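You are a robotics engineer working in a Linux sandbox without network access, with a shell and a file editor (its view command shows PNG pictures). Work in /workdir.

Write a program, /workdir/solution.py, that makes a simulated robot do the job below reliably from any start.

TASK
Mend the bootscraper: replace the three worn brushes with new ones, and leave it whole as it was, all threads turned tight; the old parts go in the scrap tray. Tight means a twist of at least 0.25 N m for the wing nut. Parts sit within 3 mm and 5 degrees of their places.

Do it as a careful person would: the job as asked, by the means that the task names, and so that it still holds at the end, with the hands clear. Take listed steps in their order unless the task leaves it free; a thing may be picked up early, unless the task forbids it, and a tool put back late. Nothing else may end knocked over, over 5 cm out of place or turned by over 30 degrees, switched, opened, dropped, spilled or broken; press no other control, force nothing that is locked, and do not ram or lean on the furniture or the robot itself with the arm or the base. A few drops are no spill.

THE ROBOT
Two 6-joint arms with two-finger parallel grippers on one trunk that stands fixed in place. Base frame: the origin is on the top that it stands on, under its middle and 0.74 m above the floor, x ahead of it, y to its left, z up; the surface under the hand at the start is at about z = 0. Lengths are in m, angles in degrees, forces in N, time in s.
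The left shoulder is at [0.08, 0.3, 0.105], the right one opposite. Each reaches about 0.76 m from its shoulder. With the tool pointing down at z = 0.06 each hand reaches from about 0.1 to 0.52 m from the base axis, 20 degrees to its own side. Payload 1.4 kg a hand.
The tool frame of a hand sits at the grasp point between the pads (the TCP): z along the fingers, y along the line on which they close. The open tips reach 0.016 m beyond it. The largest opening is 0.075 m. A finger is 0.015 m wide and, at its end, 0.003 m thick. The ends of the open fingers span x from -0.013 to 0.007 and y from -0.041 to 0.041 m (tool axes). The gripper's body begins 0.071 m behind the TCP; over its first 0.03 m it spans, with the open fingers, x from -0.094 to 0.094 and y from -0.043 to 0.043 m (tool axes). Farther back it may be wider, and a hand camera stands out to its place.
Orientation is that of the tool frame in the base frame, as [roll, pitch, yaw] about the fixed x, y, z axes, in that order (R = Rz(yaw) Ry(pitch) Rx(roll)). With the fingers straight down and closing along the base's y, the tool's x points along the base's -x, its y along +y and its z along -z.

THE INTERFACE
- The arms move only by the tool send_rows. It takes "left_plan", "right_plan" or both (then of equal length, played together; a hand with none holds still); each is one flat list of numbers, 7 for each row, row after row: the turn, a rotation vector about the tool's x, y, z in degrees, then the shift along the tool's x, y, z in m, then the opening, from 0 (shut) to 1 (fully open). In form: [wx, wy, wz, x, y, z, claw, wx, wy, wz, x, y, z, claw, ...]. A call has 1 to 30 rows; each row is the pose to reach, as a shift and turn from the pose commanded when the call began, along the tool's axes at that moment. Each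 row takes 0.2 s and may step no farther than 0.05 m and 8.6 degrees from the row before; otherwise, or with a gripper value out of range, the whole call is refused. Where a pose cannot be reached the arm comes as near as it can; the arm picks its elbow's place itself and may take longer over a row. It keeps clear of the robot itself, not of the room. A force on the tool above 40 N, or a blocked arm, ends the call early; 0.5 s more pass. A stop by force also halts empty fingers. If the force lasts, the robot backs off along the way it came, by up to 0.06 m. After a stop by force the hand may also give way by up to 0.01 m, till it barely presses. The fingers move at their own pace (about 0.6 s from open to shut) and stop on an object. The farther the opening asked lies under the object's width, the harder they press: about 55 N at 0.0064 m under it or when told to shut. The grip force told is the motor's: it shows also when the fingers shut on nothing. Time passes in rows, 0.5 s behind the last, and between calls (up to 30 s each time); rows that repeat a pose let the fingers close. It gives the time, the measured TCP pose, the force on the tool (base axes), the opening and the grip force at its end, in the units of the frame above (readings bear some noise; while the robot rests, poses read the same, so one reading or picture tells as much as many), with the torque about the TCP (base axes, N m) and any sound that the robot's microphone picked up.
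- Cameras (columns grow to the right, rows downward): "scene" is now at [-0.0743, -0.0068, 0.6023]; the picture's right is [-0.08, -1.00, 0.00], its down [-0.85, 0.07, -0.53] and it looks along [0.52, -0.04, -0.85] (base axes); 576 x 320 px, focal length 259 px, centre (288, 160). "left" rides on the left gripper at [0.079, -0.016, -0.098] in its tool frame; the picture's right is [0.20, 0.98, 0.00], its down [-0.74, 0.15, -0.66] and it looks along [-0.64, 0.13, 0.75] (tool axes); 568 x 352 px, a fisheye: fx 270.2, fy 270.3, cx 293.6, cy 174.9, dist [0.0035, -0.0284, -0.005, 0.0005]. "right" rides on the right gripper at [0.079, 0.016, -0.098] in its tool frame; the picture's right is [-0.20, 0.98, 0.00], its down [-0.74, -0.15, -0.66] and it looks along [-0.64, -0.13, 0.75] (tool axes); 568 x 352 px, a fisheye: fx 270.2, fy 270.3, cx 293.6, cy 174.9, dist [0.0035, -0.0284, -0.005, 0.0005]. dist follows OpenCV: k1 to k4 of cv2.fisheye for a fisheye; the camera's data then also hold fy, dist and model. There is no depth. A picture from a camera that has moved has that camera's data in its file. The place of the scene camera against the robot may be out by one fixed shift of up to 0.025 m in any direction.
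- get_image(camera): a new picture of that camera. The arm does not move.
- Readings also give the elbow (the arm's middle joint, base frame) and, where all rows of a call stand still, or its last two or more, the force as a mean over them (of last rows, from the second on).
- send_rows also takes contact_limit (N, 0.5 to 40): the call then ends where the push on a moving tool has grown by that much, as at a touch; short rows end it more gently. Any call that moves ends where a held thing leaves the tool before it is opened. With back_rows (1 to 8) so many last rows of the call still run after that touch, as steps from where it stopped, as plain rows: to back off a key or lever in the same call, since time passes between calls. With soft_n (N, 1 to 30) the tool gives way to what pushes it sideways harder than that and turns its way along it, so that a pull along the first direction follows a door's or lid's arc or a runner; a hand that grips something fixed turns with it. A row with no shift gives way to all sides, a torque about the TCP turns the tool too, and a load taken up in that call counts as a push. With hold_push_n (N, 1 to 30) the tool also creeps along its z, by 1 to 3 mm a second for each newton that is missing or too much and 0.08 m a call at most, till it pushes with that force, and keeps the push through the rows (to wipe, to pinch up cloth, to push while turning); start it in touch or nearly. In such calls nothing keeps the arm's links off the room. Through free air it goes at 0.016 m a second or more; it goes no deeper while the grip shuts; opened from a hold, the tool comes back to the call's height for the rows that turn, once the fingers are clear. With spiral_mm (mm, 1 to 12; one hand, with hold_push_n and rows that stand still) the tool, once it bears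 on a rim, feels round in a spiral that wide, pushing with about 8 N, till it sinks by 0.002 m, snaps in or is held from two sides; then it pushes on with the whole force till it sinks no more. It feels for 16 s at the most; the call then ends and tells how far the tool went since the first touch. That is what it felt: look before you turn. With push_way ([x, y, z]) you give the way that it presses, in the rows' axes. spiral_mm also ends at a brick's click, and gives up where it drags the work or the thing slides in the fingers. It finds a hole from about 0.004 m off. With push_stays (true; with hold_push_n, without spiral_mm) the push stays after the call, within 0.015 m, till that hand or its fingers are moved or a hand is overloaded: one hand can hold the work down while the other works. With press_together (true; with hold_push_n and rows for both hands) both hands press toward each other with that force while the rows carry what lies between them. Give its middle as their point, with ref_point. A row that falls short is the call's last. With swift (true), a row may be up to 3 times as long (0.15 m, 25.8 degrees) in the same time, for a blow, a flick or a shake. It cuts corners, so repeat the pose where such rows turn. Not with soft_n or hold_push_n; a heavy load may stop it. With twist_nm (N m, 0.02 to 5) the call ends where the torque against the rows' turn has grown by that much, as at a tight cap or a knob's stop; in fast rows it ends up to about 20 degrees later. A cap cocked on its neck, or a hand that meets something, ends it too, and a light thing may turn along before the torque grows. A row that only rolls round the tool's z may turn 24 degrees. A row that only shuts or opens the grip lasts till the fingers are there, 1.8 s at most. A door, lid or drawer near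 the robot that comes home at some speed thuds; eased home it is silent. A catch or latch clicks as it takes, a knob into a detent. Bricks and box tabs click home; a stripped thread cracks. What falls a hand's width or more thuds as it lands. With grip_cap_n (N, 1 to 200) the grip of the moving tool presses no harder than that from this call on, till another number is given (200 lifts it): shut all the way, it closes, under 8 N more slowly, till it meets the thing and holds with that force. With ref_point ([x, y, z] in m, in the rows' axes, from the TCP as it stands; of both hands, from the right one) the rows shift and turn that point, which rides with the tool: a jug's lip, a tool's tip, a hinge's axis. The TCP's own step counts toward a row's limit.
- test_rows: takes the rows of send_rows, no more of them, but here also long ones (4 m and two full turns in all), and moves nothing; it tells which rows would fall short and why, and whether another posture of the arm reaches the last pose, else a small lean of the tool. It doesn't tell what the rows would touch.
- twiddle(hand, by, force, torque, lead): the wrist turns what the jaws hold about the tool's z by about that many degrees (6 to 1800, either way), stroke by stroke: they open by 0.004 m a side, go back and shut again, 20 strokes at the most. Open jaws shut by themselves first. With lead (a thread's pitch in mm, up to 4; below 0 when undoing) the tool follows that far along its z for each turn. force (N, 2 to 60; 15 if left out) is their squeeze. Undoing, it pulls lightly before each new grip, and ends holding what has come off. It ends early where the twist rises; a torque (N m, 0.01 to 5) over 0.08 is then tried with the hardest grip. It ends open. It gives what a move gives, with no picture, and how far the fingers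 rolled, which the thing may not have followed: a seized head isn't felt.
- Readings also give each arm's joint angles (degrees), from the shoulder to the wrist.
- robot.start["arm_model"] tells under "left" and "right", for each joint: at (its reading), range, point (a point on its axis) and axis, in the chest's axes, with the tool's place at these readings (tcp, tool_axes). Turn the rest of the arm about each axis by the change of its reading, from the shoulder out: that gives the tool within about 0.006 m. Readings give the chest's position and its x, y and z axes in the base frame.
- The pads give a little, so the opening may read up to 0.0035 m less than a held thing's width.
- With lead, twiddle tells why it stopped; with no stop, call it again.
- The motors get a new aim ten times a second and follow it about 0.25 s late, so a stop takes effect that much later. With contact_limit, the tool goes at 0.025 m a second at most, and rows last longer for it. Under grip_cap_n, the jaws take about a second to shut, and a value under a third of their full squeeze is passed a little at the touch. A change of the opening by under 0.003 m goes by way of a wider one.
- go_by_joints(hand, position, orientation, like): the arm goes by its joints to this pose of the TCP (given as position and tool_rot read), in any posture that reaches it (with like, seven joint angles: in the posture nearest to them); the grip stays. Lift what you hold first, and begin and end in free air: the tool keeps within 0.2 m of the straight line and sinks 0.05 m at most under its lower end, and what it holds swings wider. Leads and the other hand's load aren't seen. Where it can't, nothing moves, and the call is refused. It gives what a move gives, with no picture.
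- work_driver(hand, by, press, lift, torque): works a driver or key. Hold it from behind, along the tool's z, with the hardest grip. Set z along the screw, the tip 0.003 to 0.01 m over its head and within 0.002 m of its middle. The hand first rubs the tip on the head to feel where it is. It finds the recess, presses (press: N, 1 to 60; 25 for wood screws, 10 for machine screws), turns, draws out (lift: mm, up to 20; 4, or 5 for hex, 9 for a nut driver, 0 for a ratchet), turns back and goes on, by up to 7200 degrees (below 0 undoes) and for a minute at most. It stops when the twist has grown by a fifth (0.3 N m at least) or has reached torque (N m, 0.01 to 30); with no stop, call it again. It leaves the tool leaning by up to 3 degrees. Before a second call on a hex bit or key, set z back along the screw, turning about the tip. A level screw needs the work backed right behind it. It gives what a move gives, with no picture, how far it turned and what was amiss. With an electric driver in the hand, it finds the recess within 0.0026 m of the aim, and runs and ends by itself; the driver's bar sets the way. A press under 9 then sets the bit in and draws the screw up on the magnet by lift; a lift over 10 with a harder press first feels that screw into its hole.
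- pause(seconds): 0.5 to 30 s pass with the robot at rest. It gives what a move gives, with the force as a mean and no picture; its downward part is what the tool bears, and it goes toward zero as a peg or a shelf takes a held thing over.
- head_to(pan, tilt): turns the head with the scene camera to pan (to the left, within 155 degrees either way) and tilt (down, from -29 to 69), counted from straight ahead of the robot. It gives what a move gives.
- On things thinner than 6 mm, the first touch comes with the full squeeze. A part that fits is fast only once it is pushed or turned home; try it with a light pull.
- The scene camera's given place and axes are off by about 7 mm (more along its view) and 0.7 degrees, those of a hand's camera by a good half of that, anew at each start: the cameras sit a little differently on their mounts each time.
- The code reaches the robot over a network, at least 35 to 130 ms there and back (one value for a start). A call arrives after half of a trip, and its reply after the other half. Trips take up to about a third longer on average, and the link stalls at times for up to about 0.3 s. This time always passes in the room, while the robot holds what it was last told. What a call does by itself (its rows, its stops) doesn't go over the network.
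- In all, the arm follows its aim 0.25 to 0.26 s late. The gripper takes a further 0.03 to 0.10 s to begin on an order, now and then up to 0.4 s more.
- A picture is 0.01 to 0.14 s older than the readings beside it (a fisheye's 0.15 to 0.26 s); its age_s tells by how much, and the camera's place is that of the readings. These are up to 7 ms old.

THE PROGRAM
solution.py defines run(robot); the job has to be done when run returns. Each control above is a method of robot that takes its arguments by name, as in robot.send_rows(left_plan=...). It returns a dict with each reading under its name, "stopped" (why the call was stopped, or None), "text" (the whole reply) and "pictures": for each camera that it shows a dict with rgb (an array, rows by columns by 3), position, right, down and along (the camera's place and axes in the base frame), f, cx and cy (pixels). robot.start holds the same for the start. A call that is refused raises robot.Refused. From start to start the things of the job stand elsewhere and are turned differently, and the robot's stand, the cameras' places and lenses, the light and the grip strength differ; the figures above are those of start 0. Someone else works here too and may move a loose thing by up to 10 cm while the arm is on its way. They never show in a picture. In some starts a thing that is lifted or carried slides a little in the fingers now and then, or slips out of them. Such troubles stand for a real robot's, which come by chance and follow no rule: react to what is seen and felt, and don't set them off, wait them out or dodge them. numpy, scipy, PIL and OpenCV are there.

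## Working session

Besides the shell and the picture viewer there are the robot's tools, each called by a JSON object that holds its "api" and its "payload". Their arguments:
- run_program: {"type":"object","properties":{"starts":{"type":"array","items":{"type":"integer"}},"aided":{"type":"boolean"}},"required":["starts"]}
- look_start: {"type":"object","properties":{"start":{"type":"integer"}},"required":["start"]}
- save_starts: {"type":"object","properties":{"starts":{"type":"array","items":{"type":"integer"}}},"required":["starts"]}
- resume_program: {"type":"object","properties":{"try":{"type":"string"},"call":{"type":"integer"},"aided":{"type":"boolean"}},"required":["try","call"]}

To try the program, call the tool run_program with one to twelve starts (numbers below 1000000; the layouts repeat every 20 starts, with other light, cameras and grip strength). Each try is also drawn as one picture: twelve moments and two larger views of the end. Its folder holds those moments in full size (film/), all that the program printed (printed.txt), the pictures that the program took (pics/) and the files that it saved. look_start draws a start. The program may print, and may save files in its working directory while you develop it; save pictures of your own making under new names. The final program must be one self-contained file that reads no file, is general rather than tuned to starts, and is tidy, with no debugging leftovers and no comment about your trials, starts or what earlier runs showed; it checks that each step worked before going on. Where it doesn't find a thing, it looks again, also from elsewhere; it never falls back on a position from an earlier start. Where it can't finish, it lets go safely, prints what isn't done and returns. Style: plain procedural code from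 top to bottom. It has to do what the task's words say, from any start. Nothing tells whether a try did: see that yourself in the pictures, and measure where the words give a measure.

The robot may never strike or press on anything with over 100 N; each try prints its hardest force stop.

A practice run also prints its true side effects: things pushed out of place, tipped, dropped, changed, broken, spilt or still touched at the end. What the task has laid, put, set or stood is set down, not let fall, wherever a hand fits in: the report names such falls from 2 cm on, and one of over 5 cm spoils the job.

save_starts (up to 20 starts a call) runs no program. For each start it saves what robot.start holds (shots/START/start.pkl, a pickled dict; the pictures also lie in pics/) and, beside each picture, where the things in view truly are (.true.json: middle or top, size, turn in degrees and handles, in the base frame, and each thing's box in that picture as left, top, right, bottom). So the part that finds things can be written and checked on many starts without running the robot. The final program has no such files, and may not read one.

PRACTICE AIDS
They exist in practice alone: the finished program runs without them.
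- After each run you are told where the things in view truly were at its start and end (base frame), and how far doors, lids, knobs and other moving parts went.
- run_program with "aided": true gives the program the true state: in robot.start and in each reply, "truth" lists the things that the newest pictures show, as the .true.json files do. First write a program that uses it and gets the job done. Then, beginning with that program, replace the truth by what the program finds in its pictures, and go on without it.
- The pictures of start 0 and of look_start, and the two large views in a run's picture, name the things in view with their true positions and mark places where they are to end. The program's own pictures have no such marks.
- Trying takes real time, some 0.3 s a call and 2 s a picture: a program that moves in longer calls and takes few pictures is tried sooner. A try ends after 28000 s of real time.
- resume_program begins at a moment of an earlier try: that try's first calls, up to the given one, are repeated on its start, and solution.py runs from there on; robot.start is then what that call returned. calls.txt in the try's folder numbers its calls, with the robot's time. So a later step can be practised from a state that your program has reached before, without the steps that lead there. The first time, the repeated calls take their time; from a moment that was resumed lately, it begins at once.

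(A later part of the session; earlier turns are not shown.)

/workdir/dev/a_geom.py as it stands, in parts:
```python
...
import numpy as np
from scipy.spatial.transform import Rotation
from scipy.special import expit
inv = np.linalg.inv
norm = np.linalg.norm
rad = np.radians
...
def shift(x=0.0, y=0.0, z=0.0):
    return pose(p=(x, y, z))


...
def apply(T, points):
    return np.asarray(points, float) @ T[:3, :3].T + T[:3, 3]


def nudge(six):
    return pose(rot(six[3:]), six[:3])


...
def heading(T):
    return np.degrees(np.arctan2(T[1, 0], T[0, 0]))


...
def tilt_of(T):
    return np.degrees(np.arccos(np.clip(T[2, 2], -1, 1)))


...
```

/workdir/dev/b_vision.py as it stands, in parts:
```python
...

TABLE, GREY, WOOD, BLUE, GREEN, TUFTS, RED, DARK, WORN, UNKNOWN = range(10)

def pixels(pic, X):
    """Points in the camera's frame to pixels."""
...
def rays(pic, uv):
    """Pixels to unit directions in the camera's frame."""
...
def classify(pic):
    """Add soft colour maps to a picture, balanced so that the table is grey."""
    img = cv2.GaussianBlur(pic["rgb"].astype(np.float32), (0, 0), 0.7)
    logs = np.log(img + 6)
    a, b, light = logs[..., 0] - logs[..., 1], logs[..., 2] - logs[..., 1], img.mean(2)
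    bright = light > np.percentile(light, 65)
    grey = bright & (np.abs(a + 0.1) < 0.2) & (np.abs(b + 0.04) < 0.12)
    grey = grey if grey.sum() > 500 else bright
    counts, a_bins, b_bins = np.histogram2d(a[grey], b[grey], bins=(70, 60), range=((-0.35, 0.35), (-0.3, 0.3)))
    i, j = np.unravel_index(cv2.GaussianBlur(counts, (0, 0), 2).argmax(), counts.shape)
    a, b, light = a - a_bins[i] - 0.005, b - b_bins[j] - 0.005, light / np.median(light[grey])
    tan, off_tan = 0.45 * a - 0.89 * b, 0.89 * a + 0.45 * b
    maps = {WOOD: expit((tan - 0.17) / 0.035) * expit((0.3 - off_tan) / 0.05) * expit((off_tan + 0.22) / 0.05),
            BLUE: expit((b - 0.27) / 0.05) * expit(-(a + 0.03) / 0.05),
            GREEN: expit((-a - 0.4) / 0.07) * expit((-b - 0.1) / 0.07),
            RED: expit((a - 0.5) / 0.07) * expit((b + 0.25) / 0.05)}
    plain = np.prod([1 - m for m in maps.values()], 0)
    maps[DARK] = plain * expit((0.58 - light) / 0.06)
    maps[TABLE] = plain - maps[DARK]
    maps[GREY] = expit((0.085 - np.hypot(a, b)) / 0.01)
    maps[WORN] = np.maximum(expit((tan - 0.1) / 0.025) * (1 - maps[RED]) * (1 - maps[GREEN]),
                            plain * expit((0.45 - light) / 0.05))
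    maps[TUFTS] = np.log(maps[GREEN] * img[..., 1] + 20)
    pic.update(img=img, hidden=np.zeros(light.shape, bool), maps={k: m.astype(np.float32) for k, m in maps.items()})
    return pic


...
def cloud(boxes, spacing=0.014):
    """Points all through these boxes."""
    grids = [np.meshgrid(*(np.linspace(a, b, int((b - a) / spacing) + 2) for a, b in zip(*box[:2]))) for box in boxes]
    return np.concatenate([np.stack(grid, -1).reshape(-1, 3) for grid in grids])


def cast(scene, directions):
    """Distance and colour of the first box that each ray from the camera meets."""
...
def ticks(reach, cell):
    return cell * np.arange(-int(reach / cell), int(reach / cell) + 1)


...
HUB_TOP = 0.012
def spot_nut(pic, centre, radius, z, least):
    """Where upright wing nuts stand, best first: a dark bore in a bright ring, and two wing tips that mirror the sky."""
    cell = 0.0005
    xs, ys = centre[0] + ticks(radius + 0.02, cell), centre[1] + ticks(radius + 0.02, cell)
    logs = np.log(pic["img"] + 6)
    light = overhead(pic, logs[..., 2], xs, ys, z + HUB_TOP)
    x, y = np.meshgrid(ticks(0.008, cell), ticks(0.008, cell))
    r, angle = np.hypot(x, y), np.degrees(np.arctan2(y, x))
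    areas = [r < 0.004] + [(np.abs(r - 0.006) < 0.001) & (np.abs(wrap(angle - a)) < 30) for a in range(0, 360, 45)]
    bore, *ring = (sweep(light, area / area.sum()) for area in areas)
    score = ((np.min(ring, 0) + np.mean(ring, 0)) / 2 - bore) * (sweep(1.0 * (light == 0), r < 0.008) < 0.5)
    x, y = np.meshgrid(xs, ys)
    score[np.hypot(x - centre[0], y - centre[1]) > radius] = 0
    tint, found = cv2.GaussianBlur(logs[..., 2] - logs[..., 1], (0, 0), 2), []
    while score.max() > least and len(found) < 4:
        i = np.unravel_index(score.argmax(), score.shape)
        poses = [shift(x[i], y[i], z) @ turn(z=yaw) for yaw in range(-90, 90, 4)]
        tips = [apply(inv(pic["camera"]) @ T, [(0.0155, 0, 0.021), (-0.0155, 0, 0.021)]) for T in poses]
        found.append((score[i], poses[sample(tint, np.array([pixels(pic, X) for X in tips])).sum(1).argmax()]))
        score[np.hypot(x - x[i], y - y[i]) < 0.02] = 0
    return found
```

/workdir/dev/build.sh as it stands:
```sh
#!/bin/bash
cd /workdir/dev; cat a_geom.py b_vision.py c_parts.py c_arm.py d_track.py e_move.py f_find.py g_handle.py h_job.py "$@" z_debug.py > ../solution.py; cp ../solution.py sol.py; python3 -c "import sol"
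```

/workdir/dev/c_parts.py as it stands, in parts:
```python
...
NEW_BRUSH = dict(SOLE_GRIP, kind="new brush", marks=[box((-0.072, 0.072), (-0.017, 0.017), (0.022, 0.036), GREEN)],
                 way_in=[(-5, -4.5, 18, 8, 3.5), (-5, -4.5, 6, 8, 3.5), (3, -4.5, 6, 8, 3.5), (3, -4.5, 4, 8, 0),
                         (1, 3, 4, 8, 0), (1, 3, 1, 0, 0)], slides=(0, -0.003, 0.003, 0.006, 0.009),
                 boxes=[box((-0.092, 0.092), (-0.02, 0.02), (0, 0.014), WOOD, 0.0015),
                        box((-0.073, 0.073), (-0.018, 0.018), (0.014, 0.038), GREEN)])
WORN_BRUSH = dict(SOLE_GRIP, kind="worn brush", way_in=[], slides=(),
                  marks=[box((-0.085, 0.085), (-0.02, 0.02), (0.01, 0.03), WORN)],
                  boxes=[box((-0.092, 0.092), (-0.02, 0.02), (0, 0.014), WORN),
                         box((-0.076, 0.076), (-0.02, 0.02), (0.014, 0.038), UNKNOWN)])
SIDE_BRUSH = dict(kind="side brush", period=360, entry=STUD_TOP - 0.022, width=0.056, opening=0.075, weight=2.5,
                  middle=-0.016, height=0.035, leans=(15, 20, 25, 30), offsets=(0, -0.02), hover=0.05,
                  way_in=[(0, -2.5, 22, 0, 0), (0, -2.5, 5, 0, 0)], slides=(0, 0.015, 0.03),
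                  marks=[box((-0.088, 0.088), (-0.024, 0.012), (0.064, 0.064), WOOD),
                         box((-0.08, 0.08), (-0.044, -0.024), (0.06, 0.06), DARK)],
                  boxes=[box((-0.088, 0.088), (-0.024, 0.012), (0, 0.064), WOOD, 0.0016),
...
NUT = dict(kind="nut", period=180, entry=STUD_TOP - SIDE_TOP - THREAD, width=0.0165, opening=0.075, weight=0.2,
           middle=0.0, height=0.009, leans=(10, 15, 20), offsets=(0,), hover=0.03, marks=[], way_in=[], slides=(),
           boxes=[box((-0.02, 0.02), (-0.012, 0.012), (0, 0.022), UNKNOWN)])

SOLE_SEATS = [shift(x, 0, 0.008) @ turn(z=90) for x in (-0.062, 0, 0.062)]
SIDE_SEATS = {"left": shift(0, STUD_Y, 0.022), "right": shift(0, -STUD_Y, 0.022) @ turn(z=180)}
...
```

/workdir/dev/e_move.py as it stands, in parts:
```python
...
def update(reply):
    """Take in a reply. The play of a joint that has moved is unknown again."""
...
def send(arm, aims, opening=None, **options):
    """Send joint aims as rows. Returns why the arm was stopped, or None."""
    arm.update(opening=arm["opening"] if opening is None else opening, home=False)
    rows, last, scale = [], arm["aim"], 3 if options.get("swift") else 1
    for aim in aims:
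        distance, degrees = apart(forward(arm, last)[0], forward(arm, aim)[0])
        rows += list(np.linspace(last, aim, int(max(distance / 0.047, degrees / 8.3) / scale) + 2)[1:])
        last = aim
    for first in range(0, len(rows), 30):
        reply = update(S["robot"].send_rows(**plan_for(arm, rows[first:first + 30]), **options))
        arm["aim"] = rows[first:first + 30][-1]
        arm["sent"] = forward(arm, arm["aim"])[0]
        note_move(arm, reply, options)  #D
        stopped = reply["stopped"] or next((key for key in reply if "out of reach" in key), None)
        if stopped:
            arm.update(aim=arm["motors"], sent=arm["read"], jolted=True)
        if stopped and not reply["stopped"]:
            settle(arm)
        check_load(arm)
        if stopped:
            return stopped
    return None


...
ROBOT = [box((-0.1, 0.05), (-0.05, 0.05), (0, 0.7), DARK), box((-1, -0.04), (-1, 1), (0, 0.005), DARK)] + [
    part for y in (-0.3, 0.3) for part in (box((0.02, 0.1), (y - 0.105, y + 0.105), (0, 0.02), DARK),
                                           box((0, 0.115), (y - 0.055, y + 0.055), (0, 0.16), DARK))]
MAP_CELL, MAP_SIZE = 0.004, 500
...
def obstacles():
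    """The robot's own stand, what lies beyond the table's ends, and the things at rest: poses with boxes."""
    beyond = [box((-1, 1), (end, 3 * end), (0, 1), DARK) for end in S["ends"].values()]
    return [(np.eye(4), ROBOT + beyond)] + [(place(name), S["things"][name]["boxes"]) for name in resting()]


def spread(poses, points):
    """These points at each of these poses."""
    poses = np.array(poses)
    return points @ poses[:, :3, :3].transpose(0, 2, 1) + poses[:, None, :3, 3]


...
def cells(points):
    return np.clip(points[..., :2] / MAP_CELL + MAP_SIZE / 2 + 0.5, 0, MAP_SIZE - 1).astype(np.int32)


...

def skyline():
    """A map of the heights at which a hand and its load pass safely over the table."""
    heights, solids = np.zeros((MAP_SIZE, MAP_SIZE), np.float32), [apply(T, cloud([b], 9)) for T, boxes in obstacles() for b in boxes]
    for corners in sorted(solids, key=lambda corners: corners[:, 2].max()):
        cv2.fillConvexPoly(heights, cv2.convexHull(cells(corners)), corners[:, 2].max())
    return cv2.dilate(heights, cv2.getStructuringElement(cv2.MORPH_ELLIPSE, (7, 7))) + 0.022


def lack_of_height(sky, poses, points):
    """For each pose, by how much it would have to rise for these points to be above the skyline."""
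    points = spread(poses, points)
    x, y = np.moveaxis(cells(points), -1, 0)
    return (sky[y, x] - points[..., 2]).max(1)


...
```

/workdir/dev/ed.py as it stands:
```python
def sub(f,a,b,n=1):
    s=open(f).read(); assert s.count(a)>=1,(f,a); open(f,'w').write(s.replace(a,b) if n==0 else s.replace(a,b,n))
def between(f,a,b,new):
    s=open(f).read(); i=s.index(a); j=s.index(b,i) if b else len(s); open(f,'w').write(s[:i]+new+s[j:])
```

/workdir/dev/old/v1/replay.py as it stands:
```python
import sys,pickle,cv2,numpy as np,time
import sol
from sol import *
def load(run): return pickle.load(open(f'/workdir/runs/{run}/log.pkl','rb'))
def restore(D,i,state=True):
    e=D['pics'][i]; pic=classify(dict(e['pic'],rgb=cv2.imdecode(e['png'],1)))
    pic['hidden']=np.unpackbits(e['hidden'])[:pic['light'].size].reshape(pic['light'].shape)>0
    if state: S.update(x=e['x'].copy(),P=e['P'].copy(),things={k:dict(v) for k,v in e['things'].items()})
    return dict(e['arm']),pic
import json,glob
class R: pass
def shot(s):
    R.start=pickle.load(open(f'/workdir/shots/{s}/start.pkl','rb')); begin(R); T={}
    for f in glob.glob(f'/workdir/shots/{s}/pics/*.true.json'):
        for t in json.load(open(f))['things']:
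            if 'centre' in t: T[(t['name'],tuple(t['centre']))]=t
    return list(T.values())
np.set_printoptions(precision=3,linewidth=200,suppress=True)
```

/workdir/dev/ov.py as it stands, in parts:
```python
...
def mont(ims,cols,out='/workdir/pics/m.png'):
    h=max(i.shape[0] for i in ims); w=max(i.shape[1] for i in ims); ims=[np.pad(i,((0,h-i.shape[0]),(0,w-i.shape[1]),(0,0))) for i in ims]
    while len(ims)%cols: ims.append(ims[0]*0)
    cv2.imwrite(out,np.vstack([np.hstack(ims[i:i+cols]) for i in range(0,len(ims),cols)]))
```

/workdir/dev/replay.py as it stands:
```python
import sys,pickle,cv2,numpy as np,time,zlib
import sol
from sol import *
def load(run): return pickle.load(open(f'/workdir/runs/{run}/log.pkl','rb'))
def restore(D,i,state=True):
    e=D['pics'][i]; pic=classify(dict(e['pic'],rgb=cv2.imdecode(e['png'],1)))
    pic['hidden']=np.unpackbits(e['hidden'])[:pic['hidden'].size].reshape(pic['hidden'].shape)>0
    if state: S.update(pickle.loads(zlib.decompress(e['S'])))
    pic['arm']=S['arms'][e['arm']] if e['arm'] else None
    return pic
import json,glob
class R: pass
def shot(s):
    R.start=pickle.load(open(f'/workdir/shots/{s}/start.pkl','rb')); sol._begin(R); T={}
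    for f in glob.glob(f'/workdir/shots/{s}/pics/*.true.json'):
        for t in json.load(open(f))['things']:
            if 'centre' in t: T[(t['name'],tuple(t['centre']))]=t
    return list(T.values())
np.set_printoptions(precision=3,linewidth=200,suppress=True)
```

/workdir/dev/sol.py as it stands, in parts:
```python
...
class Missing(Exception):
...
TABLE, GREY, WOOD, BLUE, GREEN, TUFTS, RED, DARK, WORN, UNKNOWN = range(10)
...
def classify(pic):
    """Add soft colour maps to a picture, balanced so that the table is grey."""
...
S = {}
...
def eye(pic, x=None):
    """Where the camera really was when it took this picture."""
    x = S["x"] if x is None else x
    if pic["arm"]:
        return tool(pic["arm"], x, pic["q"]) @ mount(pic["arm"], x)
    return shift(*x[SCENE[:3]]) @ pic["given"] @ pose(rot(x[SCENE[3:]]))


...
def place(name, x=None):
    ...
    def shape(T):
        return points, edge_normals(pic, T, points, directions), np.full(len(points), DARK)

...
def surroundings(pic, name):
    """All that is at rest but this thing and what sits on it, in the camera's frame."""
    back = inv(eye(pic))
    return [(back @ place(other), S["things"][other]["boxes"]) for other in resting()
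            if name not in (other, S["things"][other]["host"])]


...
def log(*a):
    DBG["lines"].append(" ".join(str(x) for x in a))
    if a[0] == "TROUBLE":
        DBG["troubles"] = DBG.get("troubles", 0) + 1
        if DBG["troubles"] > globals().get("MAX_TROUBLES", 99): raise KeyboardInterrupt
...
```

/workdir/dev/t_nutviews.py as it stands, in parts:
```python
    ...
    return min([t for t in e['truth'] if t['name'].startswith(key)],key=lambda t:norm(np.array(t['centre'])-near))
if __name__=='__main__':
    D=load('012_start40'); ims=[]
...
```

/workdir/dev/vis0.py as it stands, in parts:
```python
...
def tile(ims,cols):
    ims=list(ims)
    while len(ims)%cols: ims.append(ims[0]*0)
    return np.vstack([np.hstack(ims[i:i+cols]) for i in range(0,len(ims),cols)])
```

View /workdir/pics/m.png

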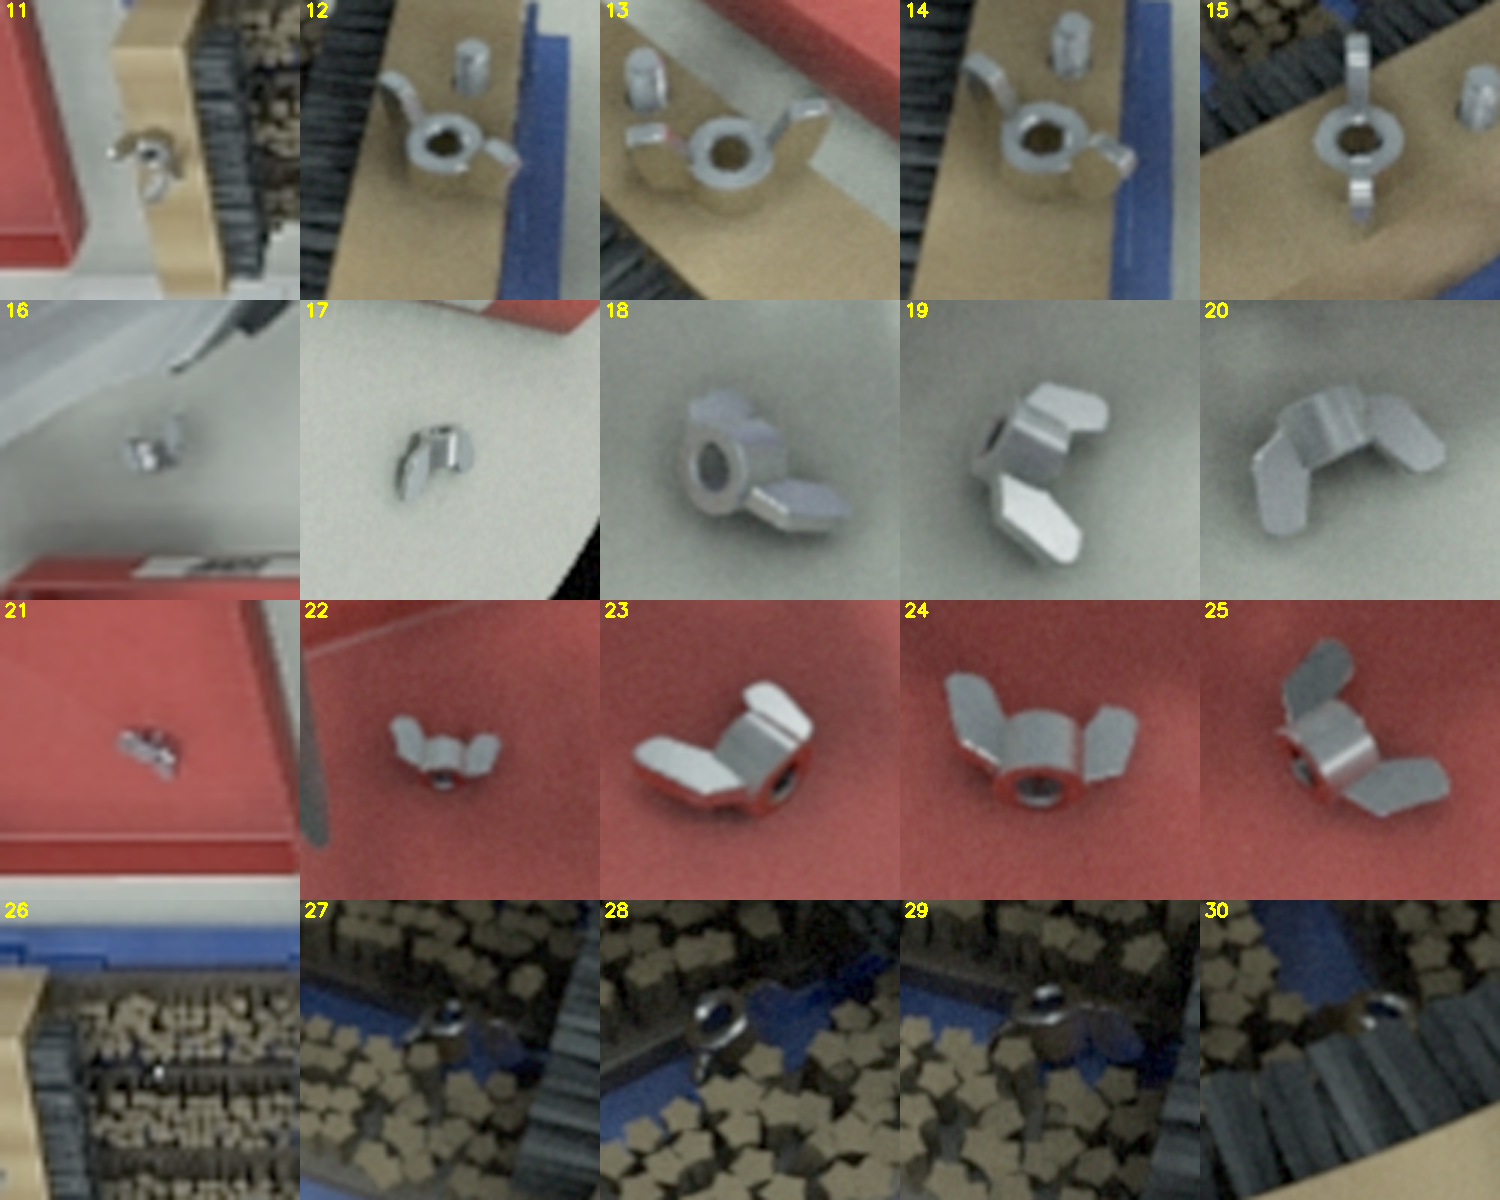

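```bash
cd /workdir/dev
cat > t_tint.py <<'E'
from ov import *
def ab(pic):
    img=pic['img']; logs=np.log(img+6); a,b,light=logs[...,0]-logs[...,1],logs[...,2]-logs[...,1],img.mean(2)
    g=pic['maps'][GREY]>.9
    return a-np.median(a[g]),b-np.median(b[g]),light/np.median(light[g])
ims=[]
for run,i in ('012_start40',13),('012_start40',17),('012_start40',19),('012_start40',16),('011_start29',63),('011_start35',27),('011_start33',-8),('012_start40',22):
    D=load(run); pic=restore(D,i,False) if 0 else classify(dict(rgb=cv2.imdecode(D['pics'][i]['png'],1))); a,b,l=ab(pic)
    m=np.clip(np.dstack([b,0*a+(a+b)/2,a])*1000+60,0,255).astype(np.uint8)
    ims+= [np.ascontiguousarray(m[::-1,::-1])]
mont(ims,3)
E
python3 t_tint.py
```

```text
(no output)
```

View /workdir/pics/m.png

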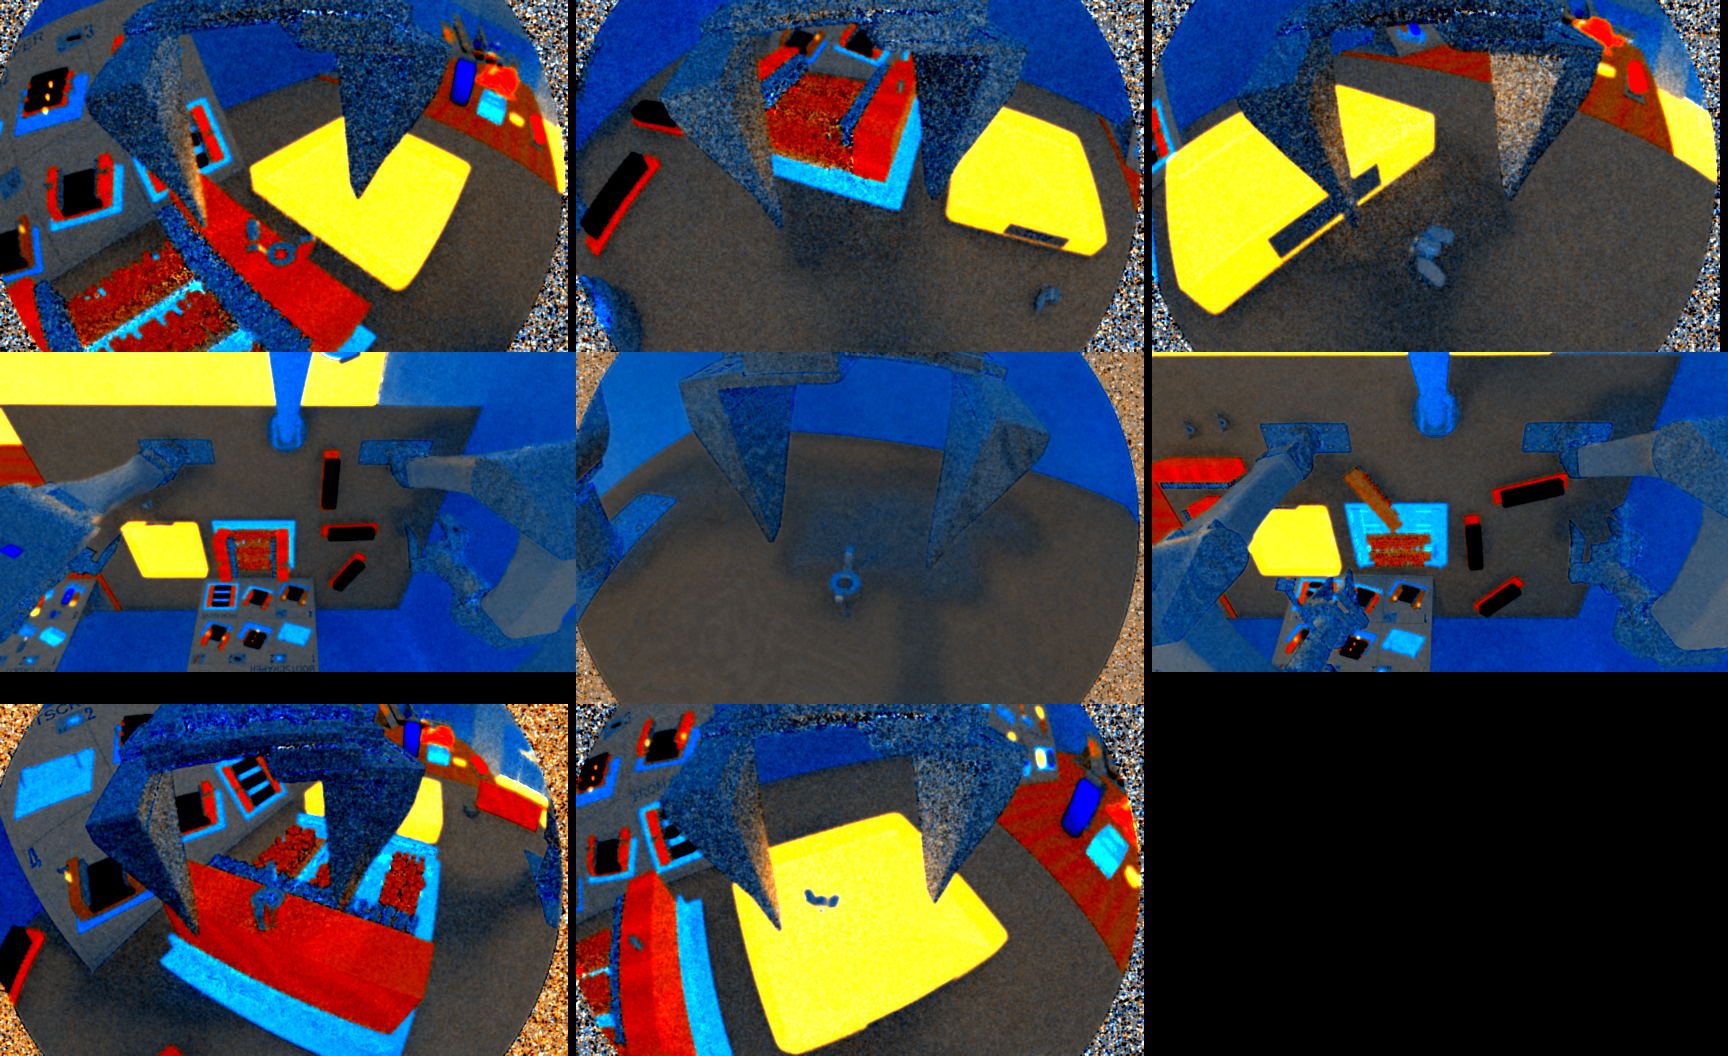

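```bash
cd /workdir/dev; python3 - <<'E'
from ed import *
sub('a_geom.py','from scipy.spatial.transform import Rotation','from scipy.spatial import ConvexHull\nfrom scipy.spatial.transform import Rotation')
sub('a_geom.py','TABLE, GREY, WOOD, BLUE, GREEN, TUFTS, RED, DARK, WORN, UNKNOWN = range(10)','TABLE, GREY, WOOD, BLUE, GREEN, TUFTS, RED, DARK, BROWN, WORN, STEEL, UNKNOWN = range(12)') if 'range(10)' in open('a_geom.py').read() else sub('b_vision.py','TABLE, GREY, WOOD, BLUE, GREEN, TUFTS, RED, DARK, WORN, UNKNOWN = range(10)','TABLE, GREY, WOOD, BLUE, GREEN, TUFTS, RED, DARK, BROWN, WORN, STEEL, UNKNOWN = range(12)')
sub('b_vision.py','''    maps[WORN] = np.maximum(expit((tan - 0.1) / 0.025) * (1 - maps[RED]) * (1 - maps[GREEN]),
                            plain * expit((0.45 - light) / 0.05))
''','''    maps[BROWN] = expit((tan - 0.1) / 0.025) * (1 - maps[RED]) * (1 - maps[GREEN])
    maps[WORN] = np.maximum(maps[BROWN], plain * expit((0.45 - light) / 0.05))
    a, b = (cv2.GaussianBlur(v, (0, 0), 0.8) for v in (a, b))
    unusual = np.hypot(*(v - cv2.medianBlur(np.uint8(np.clip(250 * v + 128, 0, 255)), 61) / 250 + 0.51 for v in (a, b)))
    maps[STEEL] = (expit((unusual - 0.03) / 0.006) * expit((0.15 - np.hypot(a, b - 0.08)) / 0.015)
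                   * expit((b - 0.5 * a + 0.02) / 0.015) * expit((light - 0.3) / 0.03))
''')
sub('c_parts.py','''SOLE_SEATS =''','''WING = np.array([(7.5, 1.5), (11, 1.5), (20, 15), (19.5, 20), (16.5, 22), (13, 20.5), (7.5, 11)]) / 1000
NUT["solids"] = [(np.array([(side * x, y, z) for x, z in WING for y in (-0.0018, 0.0018)]), STEEL) for side in (-1, 1)] + [
    (np.array([(0.0083 * np.cos(a), 0.0083 * np.sin(a), z) for a in rad(range(0, 360, 30)) for z in (0, HUB_TOP)]), STEEL)]
for brush in NEW_BRUSH, WORN_BRUSH, SIDE_BRUSH:
    brush["solids"] = [(cloud([b], 9), BROWN if brush is WORN_BRUSH else b[2]) for b in brush["boxes"]]

SOLE_SEATS =''')
between('e_move.py','def skyline(','def lack_of_height(','''def relief():
    """A map of the heights of the obstacles."""
    heights = np.zeros((MAP_SIZE, MAP_SIZE), np.float32)
    solids = [apply(T, cloud([b], 9)) for T, boxes in obstacles() for b in boxes]
    for corners in sorted(solids, key=lambda corners: corners[:, 2].max()):
        cv2.fillConvexPoly(heights, cv2.convexHull(cells(corners)), corners[:, 2].max())
    return heights


def skyline():
    """A map of the heights at which a hand and its load pass safely over the table."""
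    return cv2.dilate(relief(), cv2.getStructuringElement(cv2.MORPH_ELLIPSE, (7, 7))) + 0.022


''')
sub('build.sh','f_find.py','f_find.py f_search.py')
E
cat > f_search.py <<'E'


# ---------------------------------------------------------------- searching for a part that fell

LOOKALIKES = {WOOD: (WOOD, WORN, UNKNOWN), BROWN: (WOOD, WORN, UNKNOWN), GREEN: (GREEN,), DARK: (DARK, WORN, UNKNOWN),
              STEEL: (DARK, UNKNOWN)}


def corners_of(thing):
    return np.concatenate([corners for corners, _ in thing["solids"]])


def size_of(thing):
    """The middle of a part, and half its height."""
    low, high = corners_of(thing).min(0), corners_of(thing).max(0)
    return (low + high) / 2, (high - low)[2] / 2


def skin(thing, count, random):
    """Points evenly spread over a part's surface: points, normals, colours."""
    hulls, samples = [ConvexHull(corners) for corners, _ in thing["solids"]], []
    for hull, (corners, colour) in zip(hulls, thing["solids"]):
        faces = corners[hull.simplices]
        areas = np.cumsum(norm(np.cross(faces[:, 1] - faces[:, 0], faces[:, 2] - faces[:, 0]), axis=1) / 2)
        chosen = np.searchsorted(areas, np.arange(0, hull.area * 0.999, sum(h.area for h in hulls) / count))
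        points = (random.dirichlet([1, 1, 1], len(chosen))[:, :, None] * faces[chosen]).sum(1)
        normals = hull.equations[chosen, :3]
        outside = np.all([(np.c_[points + 1e-4 * normals, np.ones(len(points))] @ h.equations.T).max(1) > 0 for h in hulls], 0)
        bore = (colour == STEEL) & (norm(points[:, :2], axis=1) < 0.0042)
        samples.append(np.c_[points, normals, np.full(len(points), colour)][outside & ~bore])
    points, normals, colours = np.split(np.concatenate(samples).astype(np.float32), [3, 6], 1)
    return points, normals, colours[:, 0].astype(int)


def evidence(pic, name, centre):
    """Add to a picture how far off the known things are, and where it shows the part's colours (1) or not (-1)."""
    height, width = pic["hidden"].shape
    uv = np.stack(np.meshgrid(np.arange(0.5, width, 2), np.arange(0.5, height, 2)), -1).reshape(-1, 2)
    scene = surroundings(pic, name) + [(inv(eye(pic)), ROBOT)]
    depth, expected = (v.reshape(height // 2, -1).repeat(2, 0).repeat(2, 1) for v in cast(scene, rays(pic, uv)))
    distance = norm(eye(pic)[:3, 3] - centre)
    gains = np.zeros((UNKNOWN, height, width), np.float32)
    for _, colour in S["things"][name]["solids"]:
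        shown, alike = pic["maps"][colour], np.isin(expected, LOOKALIKES[colour]).astype(np.uint8)
        if colour == STEEL:
            shown = cv2.morphologyEx(shown, cv2.MORPH_TOPHAT, np.ones([int(0.022 * pic["f"] / distance)] * 2))
        gains[colour] = (shown * (2 - cv2.dilate(alike, np.ones((5, 5)))) - 1) * ~pic["hidden"]
    gains[:, [0, -1]] = gains[:, :, [0, -1]] = 0
    return dict(pic, camera=eye(pic), depth=depth, gains=gains, distance=distance)


def look_up(pic, X):
    """The rows and columns of points in the camera's frame, and whether nothing known hides them."""
    u, v = np.clip(pixels(pic, X.reshape(-1, 3)) + 0.5, 0, np.array(pic["depth"].shape[::-1]) - 1).astype(int).T
    v, u = v.reshape(X.shape[:-1]), u.reshape(X.shape[:-1])
    return v, u, pic["depth"][v, u] > norm(X, axis=-1) - 0.006


def hunches(pics, name, centre, radius):
    """Points on the table and the things where the pictures show most of a part's colours: values, points."""
    thing = S["things"][name]
    half, colours = size_of(thing)[1], [colour for _, colour in thing["solids"] if colour != DARK]
    x, y = np.meshgrid(centre[0] + ticks(radius, half / 6), centre[1] + ticks(radius, half / 6))
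    points = np.stack([x, y, 0 * x], -1)
    ground = relief()[tuple(np.moveaxis(cells(points), -1, 0)[::-1])]
    points[..., 2] = ground + half
    shown, count = 0, 0.3
    for pic in pics:
        v, u, seen = look_up(pic, apply(inv(pic["camera"]), points))
        gain = pic["gains"][colours].max(0)[v, u] * seen
        shown, count = shown + gain.clip(0, 1), count + np.abs(gain)
    values = cv2.GaussianBlur((shown / count) ** 2, (0, 0), 3)
    x, y, _ = np.moveaxis(apply(inv(place("base")), points), -1, 0)
    ok = (ground < 0.11) & (points[..., 0] > -0.04) & ((x < 0.14) | (np.abs(y) > 0.3)) & (x < 0.33)
    return values[ok], points[ok]


def rate(pics, poses, points, normals, colours):
    """For each pose of a part, how much of it the pictures show, less what they deny. Steel shows where it mirrors the sky."""
    total = 0
    for pic in pics:
        T = (inv(pic["camera"]) @ poses).astype(np.float32)
        X, outward = spread(T, points), normals @ T[:, :3, :3].transpose(0, 2, 1)
        distance = norm(X, axis=2)
        facing = np.maximum(-(X * outward).sum(2) / distance, 0)
        up = pic["camera"][2, :3].astype(np.float32)
        shows = (colours != STEEL) | (X @ up / distance + 2 * facing * (outward @ up) > 0)
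        v, u, seen = look_up(pic, X)
        total += (pic["gains"][colours, v, u] * seen * shows * facing * (pic["distance"] / distance) ** 2).mean(1)
    return 4 * total / len(pics) - 20 * np.maximum(-0.002 - spread(poses, points)[..., 2].min(1), 0)


def locate(pics, name, centre, radius):
    """The pose, any way up, in which a part best explains these pictures, and its rating."""
    thing, random = S["things"][name], np.random.default_rng(0)
    (middle, half), pics = size_of(thing), [evidence(pic, name, centre) for pic in pics]
    values, points = hunches(pics, name, centre, radius)
    count, odds = 6000, values ** 3 + 1e-12
    angles = np.c_[random.uniform(0, 360, count), random.normal(0, 10, count), random.uniform(0, 360, count)]
    poses = np.tile(np.eye(4), (count, 1, 1))
    poses[:, :3, :3] = Rotation.from_euler("xyz", angles, degrees=True).as_matrix()
    poses[:, :3, 3] = points[random.choice(len(points), count, p=odds / odds.sum())]
    length = corners_of(thing)[:, 0].max()
    poses = poses[np.argsort(-rate(pics, poses @ shift(*-middle), *skin(thing, 150, random)))]
    for kept, samples, scale in [(60, 200, 1)] * 4 + [(30, 300, 0.5)] * 4 + [(10, 800, 0.25)] * 4 + [(3, 2500, 0.1)] * 5:
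        steps = random.normal(0, scale, (kept, 30, 6)) * [0.2 * length, half / 2, half / 2, 0.5, 0.5 * half / length, 0.5 * half / length]
        steps *= random.random((kept, 30, 6)) < 0.5
        steps[:, :4] = np.outer([0, 1, 2, 3], [0, 0, 0, np.pi / 2, 0, 0])
        steps[:, 4:6] = [0, 0, 0, 0, np.pi, 0], [0, 0, 0, 0, 0, np.pi]
        tried = np.array([[T @ nudge(step) for step in row] for T, row in zip(poses, steps)])
        ratings = rate(pics, tried.reshape(-1, 4, 4) @ shift(*-middle), *skin(thing, samples, random)).reshape(kept, -1)
        poses = tried[range(kept), ratings.argmax(1)][np.argsort(-ratings.max(1))]
    return poses[0] @ shift(*-middle), ratings.max()
E
cat > t_loc.py <<'E'
from ov import *
KIND={'nut':NUT,'worn':WORN_BRUSH,'new':NEW_BRUSH,'side':SIDE_BRUSH}
def fresh():
    for n,t in S['things'].items():
        for k,K in KIND.items():
            if k in n: t.update(K)
def draw_solids(pic,T,thing,w,label,out=300):
    mid=apply(inv(eye(pic))@T,[size_of(thing)[0]]); c=pixels(pic,mid)[0]; sc=out/w
    im=cv2.resize(cv2.getRectSubPix(pic['rgb'],(w,w),tuple(c.astype(float)))[:,:,::-1],(out,out),interpolation=cv2.INTER_CUBIC); im=(255*(im/255.)**.7).astype(np.uint8)
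    for corners,col in thing['solids']:
        P=np.concatenate([t*corners[:,None]+(1-t)*corners for t in (.25,.5)]).reshape(-1,3)
        uv=(pixels(pic,apply(inv(eye(pic))@T,P))-c)*sc+out/2-.5
        cv2.polylines(im,[cv2.convexHull(np.round(uv*16).astype(np.int32))],True,(0,255,255) if col in (WOOD,STEEL) else (255,0,255),1,cv2.LINE_AA,4)
    im=np.ascontiguousarray(im[::-1,::-1]); cv2.putText(im,str(label),(4,16),0,.6,(0,255,255),2); return im
def case(run,idx,name,centre,radius,key):
    D=load(run); pics=[restore(D,i) for i in idx]; fresh(); S['things'][name].update(lost=True,host=None)
    for p in pics: p['arm']=p['arm'] and S['arms'][p['arm']['name']]
    t0=time.time(); T,r=locate(pics,name,np.array(centre),radius); th=S['things'][name]; c=apply(T,size_of(th)[0])
    t=min([t for t in D['pics'][min(idx[-1]+1,len(D['pics'])-1)]['truth']+D['pics'][idx[-1]]['truth'] if t['name'].startswith(key)],key=lambda t:norm(c-t['centre']))
    print(run,idx,'r %.2f'%r,'cpu %.1f'%(time.time()-t0),'c',(1000*c).round(),'err',(1000*(c-t['centre'])).round(1),'yaw %.0f/%.0f tilt %.0f/%.0f'%(heading(T),t['yaw'],tilt_of(T),t['tilt']))
    return [draw_solids(p,T,th,100 if key=='wing' else 340,i) for p,i in zip(pics,idx)]
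if __name__=='__main__':
    ims=[]
    for k,p in enumerate([(.355,-.206,.097),(.219,-.43,.008),(.423,-.378,.012),(.356,-.137,.021)]):
        ims+=case('012_start40',[13+5*k,14+5*k,15+5*k],'right wing nut',np.array(p)+[.02,.01,0],.08,'wing')
    mont(ims,6)
E
cat > x5.py <<'E'
MAX_TROUBLES=8
MAX_TIME=1400
def search(name):
    raise KeyboardInterrupt
E
./build.sh x5.py; python3 t_loc.py
```

```text
012_start40 [13, 14, 15] r 0.34 cpu 2.8 c [ 358. -205.   95.] err [ 3.2  1.4 -2. ] yaw -123/-124 tilt 1/0
012_start40 [18, 19, 20] r 0.79 cpu 2.7 c [ 219. -428.    7.] err [-0.5  2.1 -0.6] yaw 116/-63 tilt 113/122
012_start40 [23, 24, 25] r 0.59 cpu 2.5 c [ 424. -377.   13.] err [0.8 0.8 0.8] yaw 68/-116 tilt 93/90
012_start40 [28, 29, 30] r 0.01 cpu 2.2 c [ 344. -135.   18.] err [-12.1   1.6  -1.2] yaw 152/-68 tilt 43/159
```

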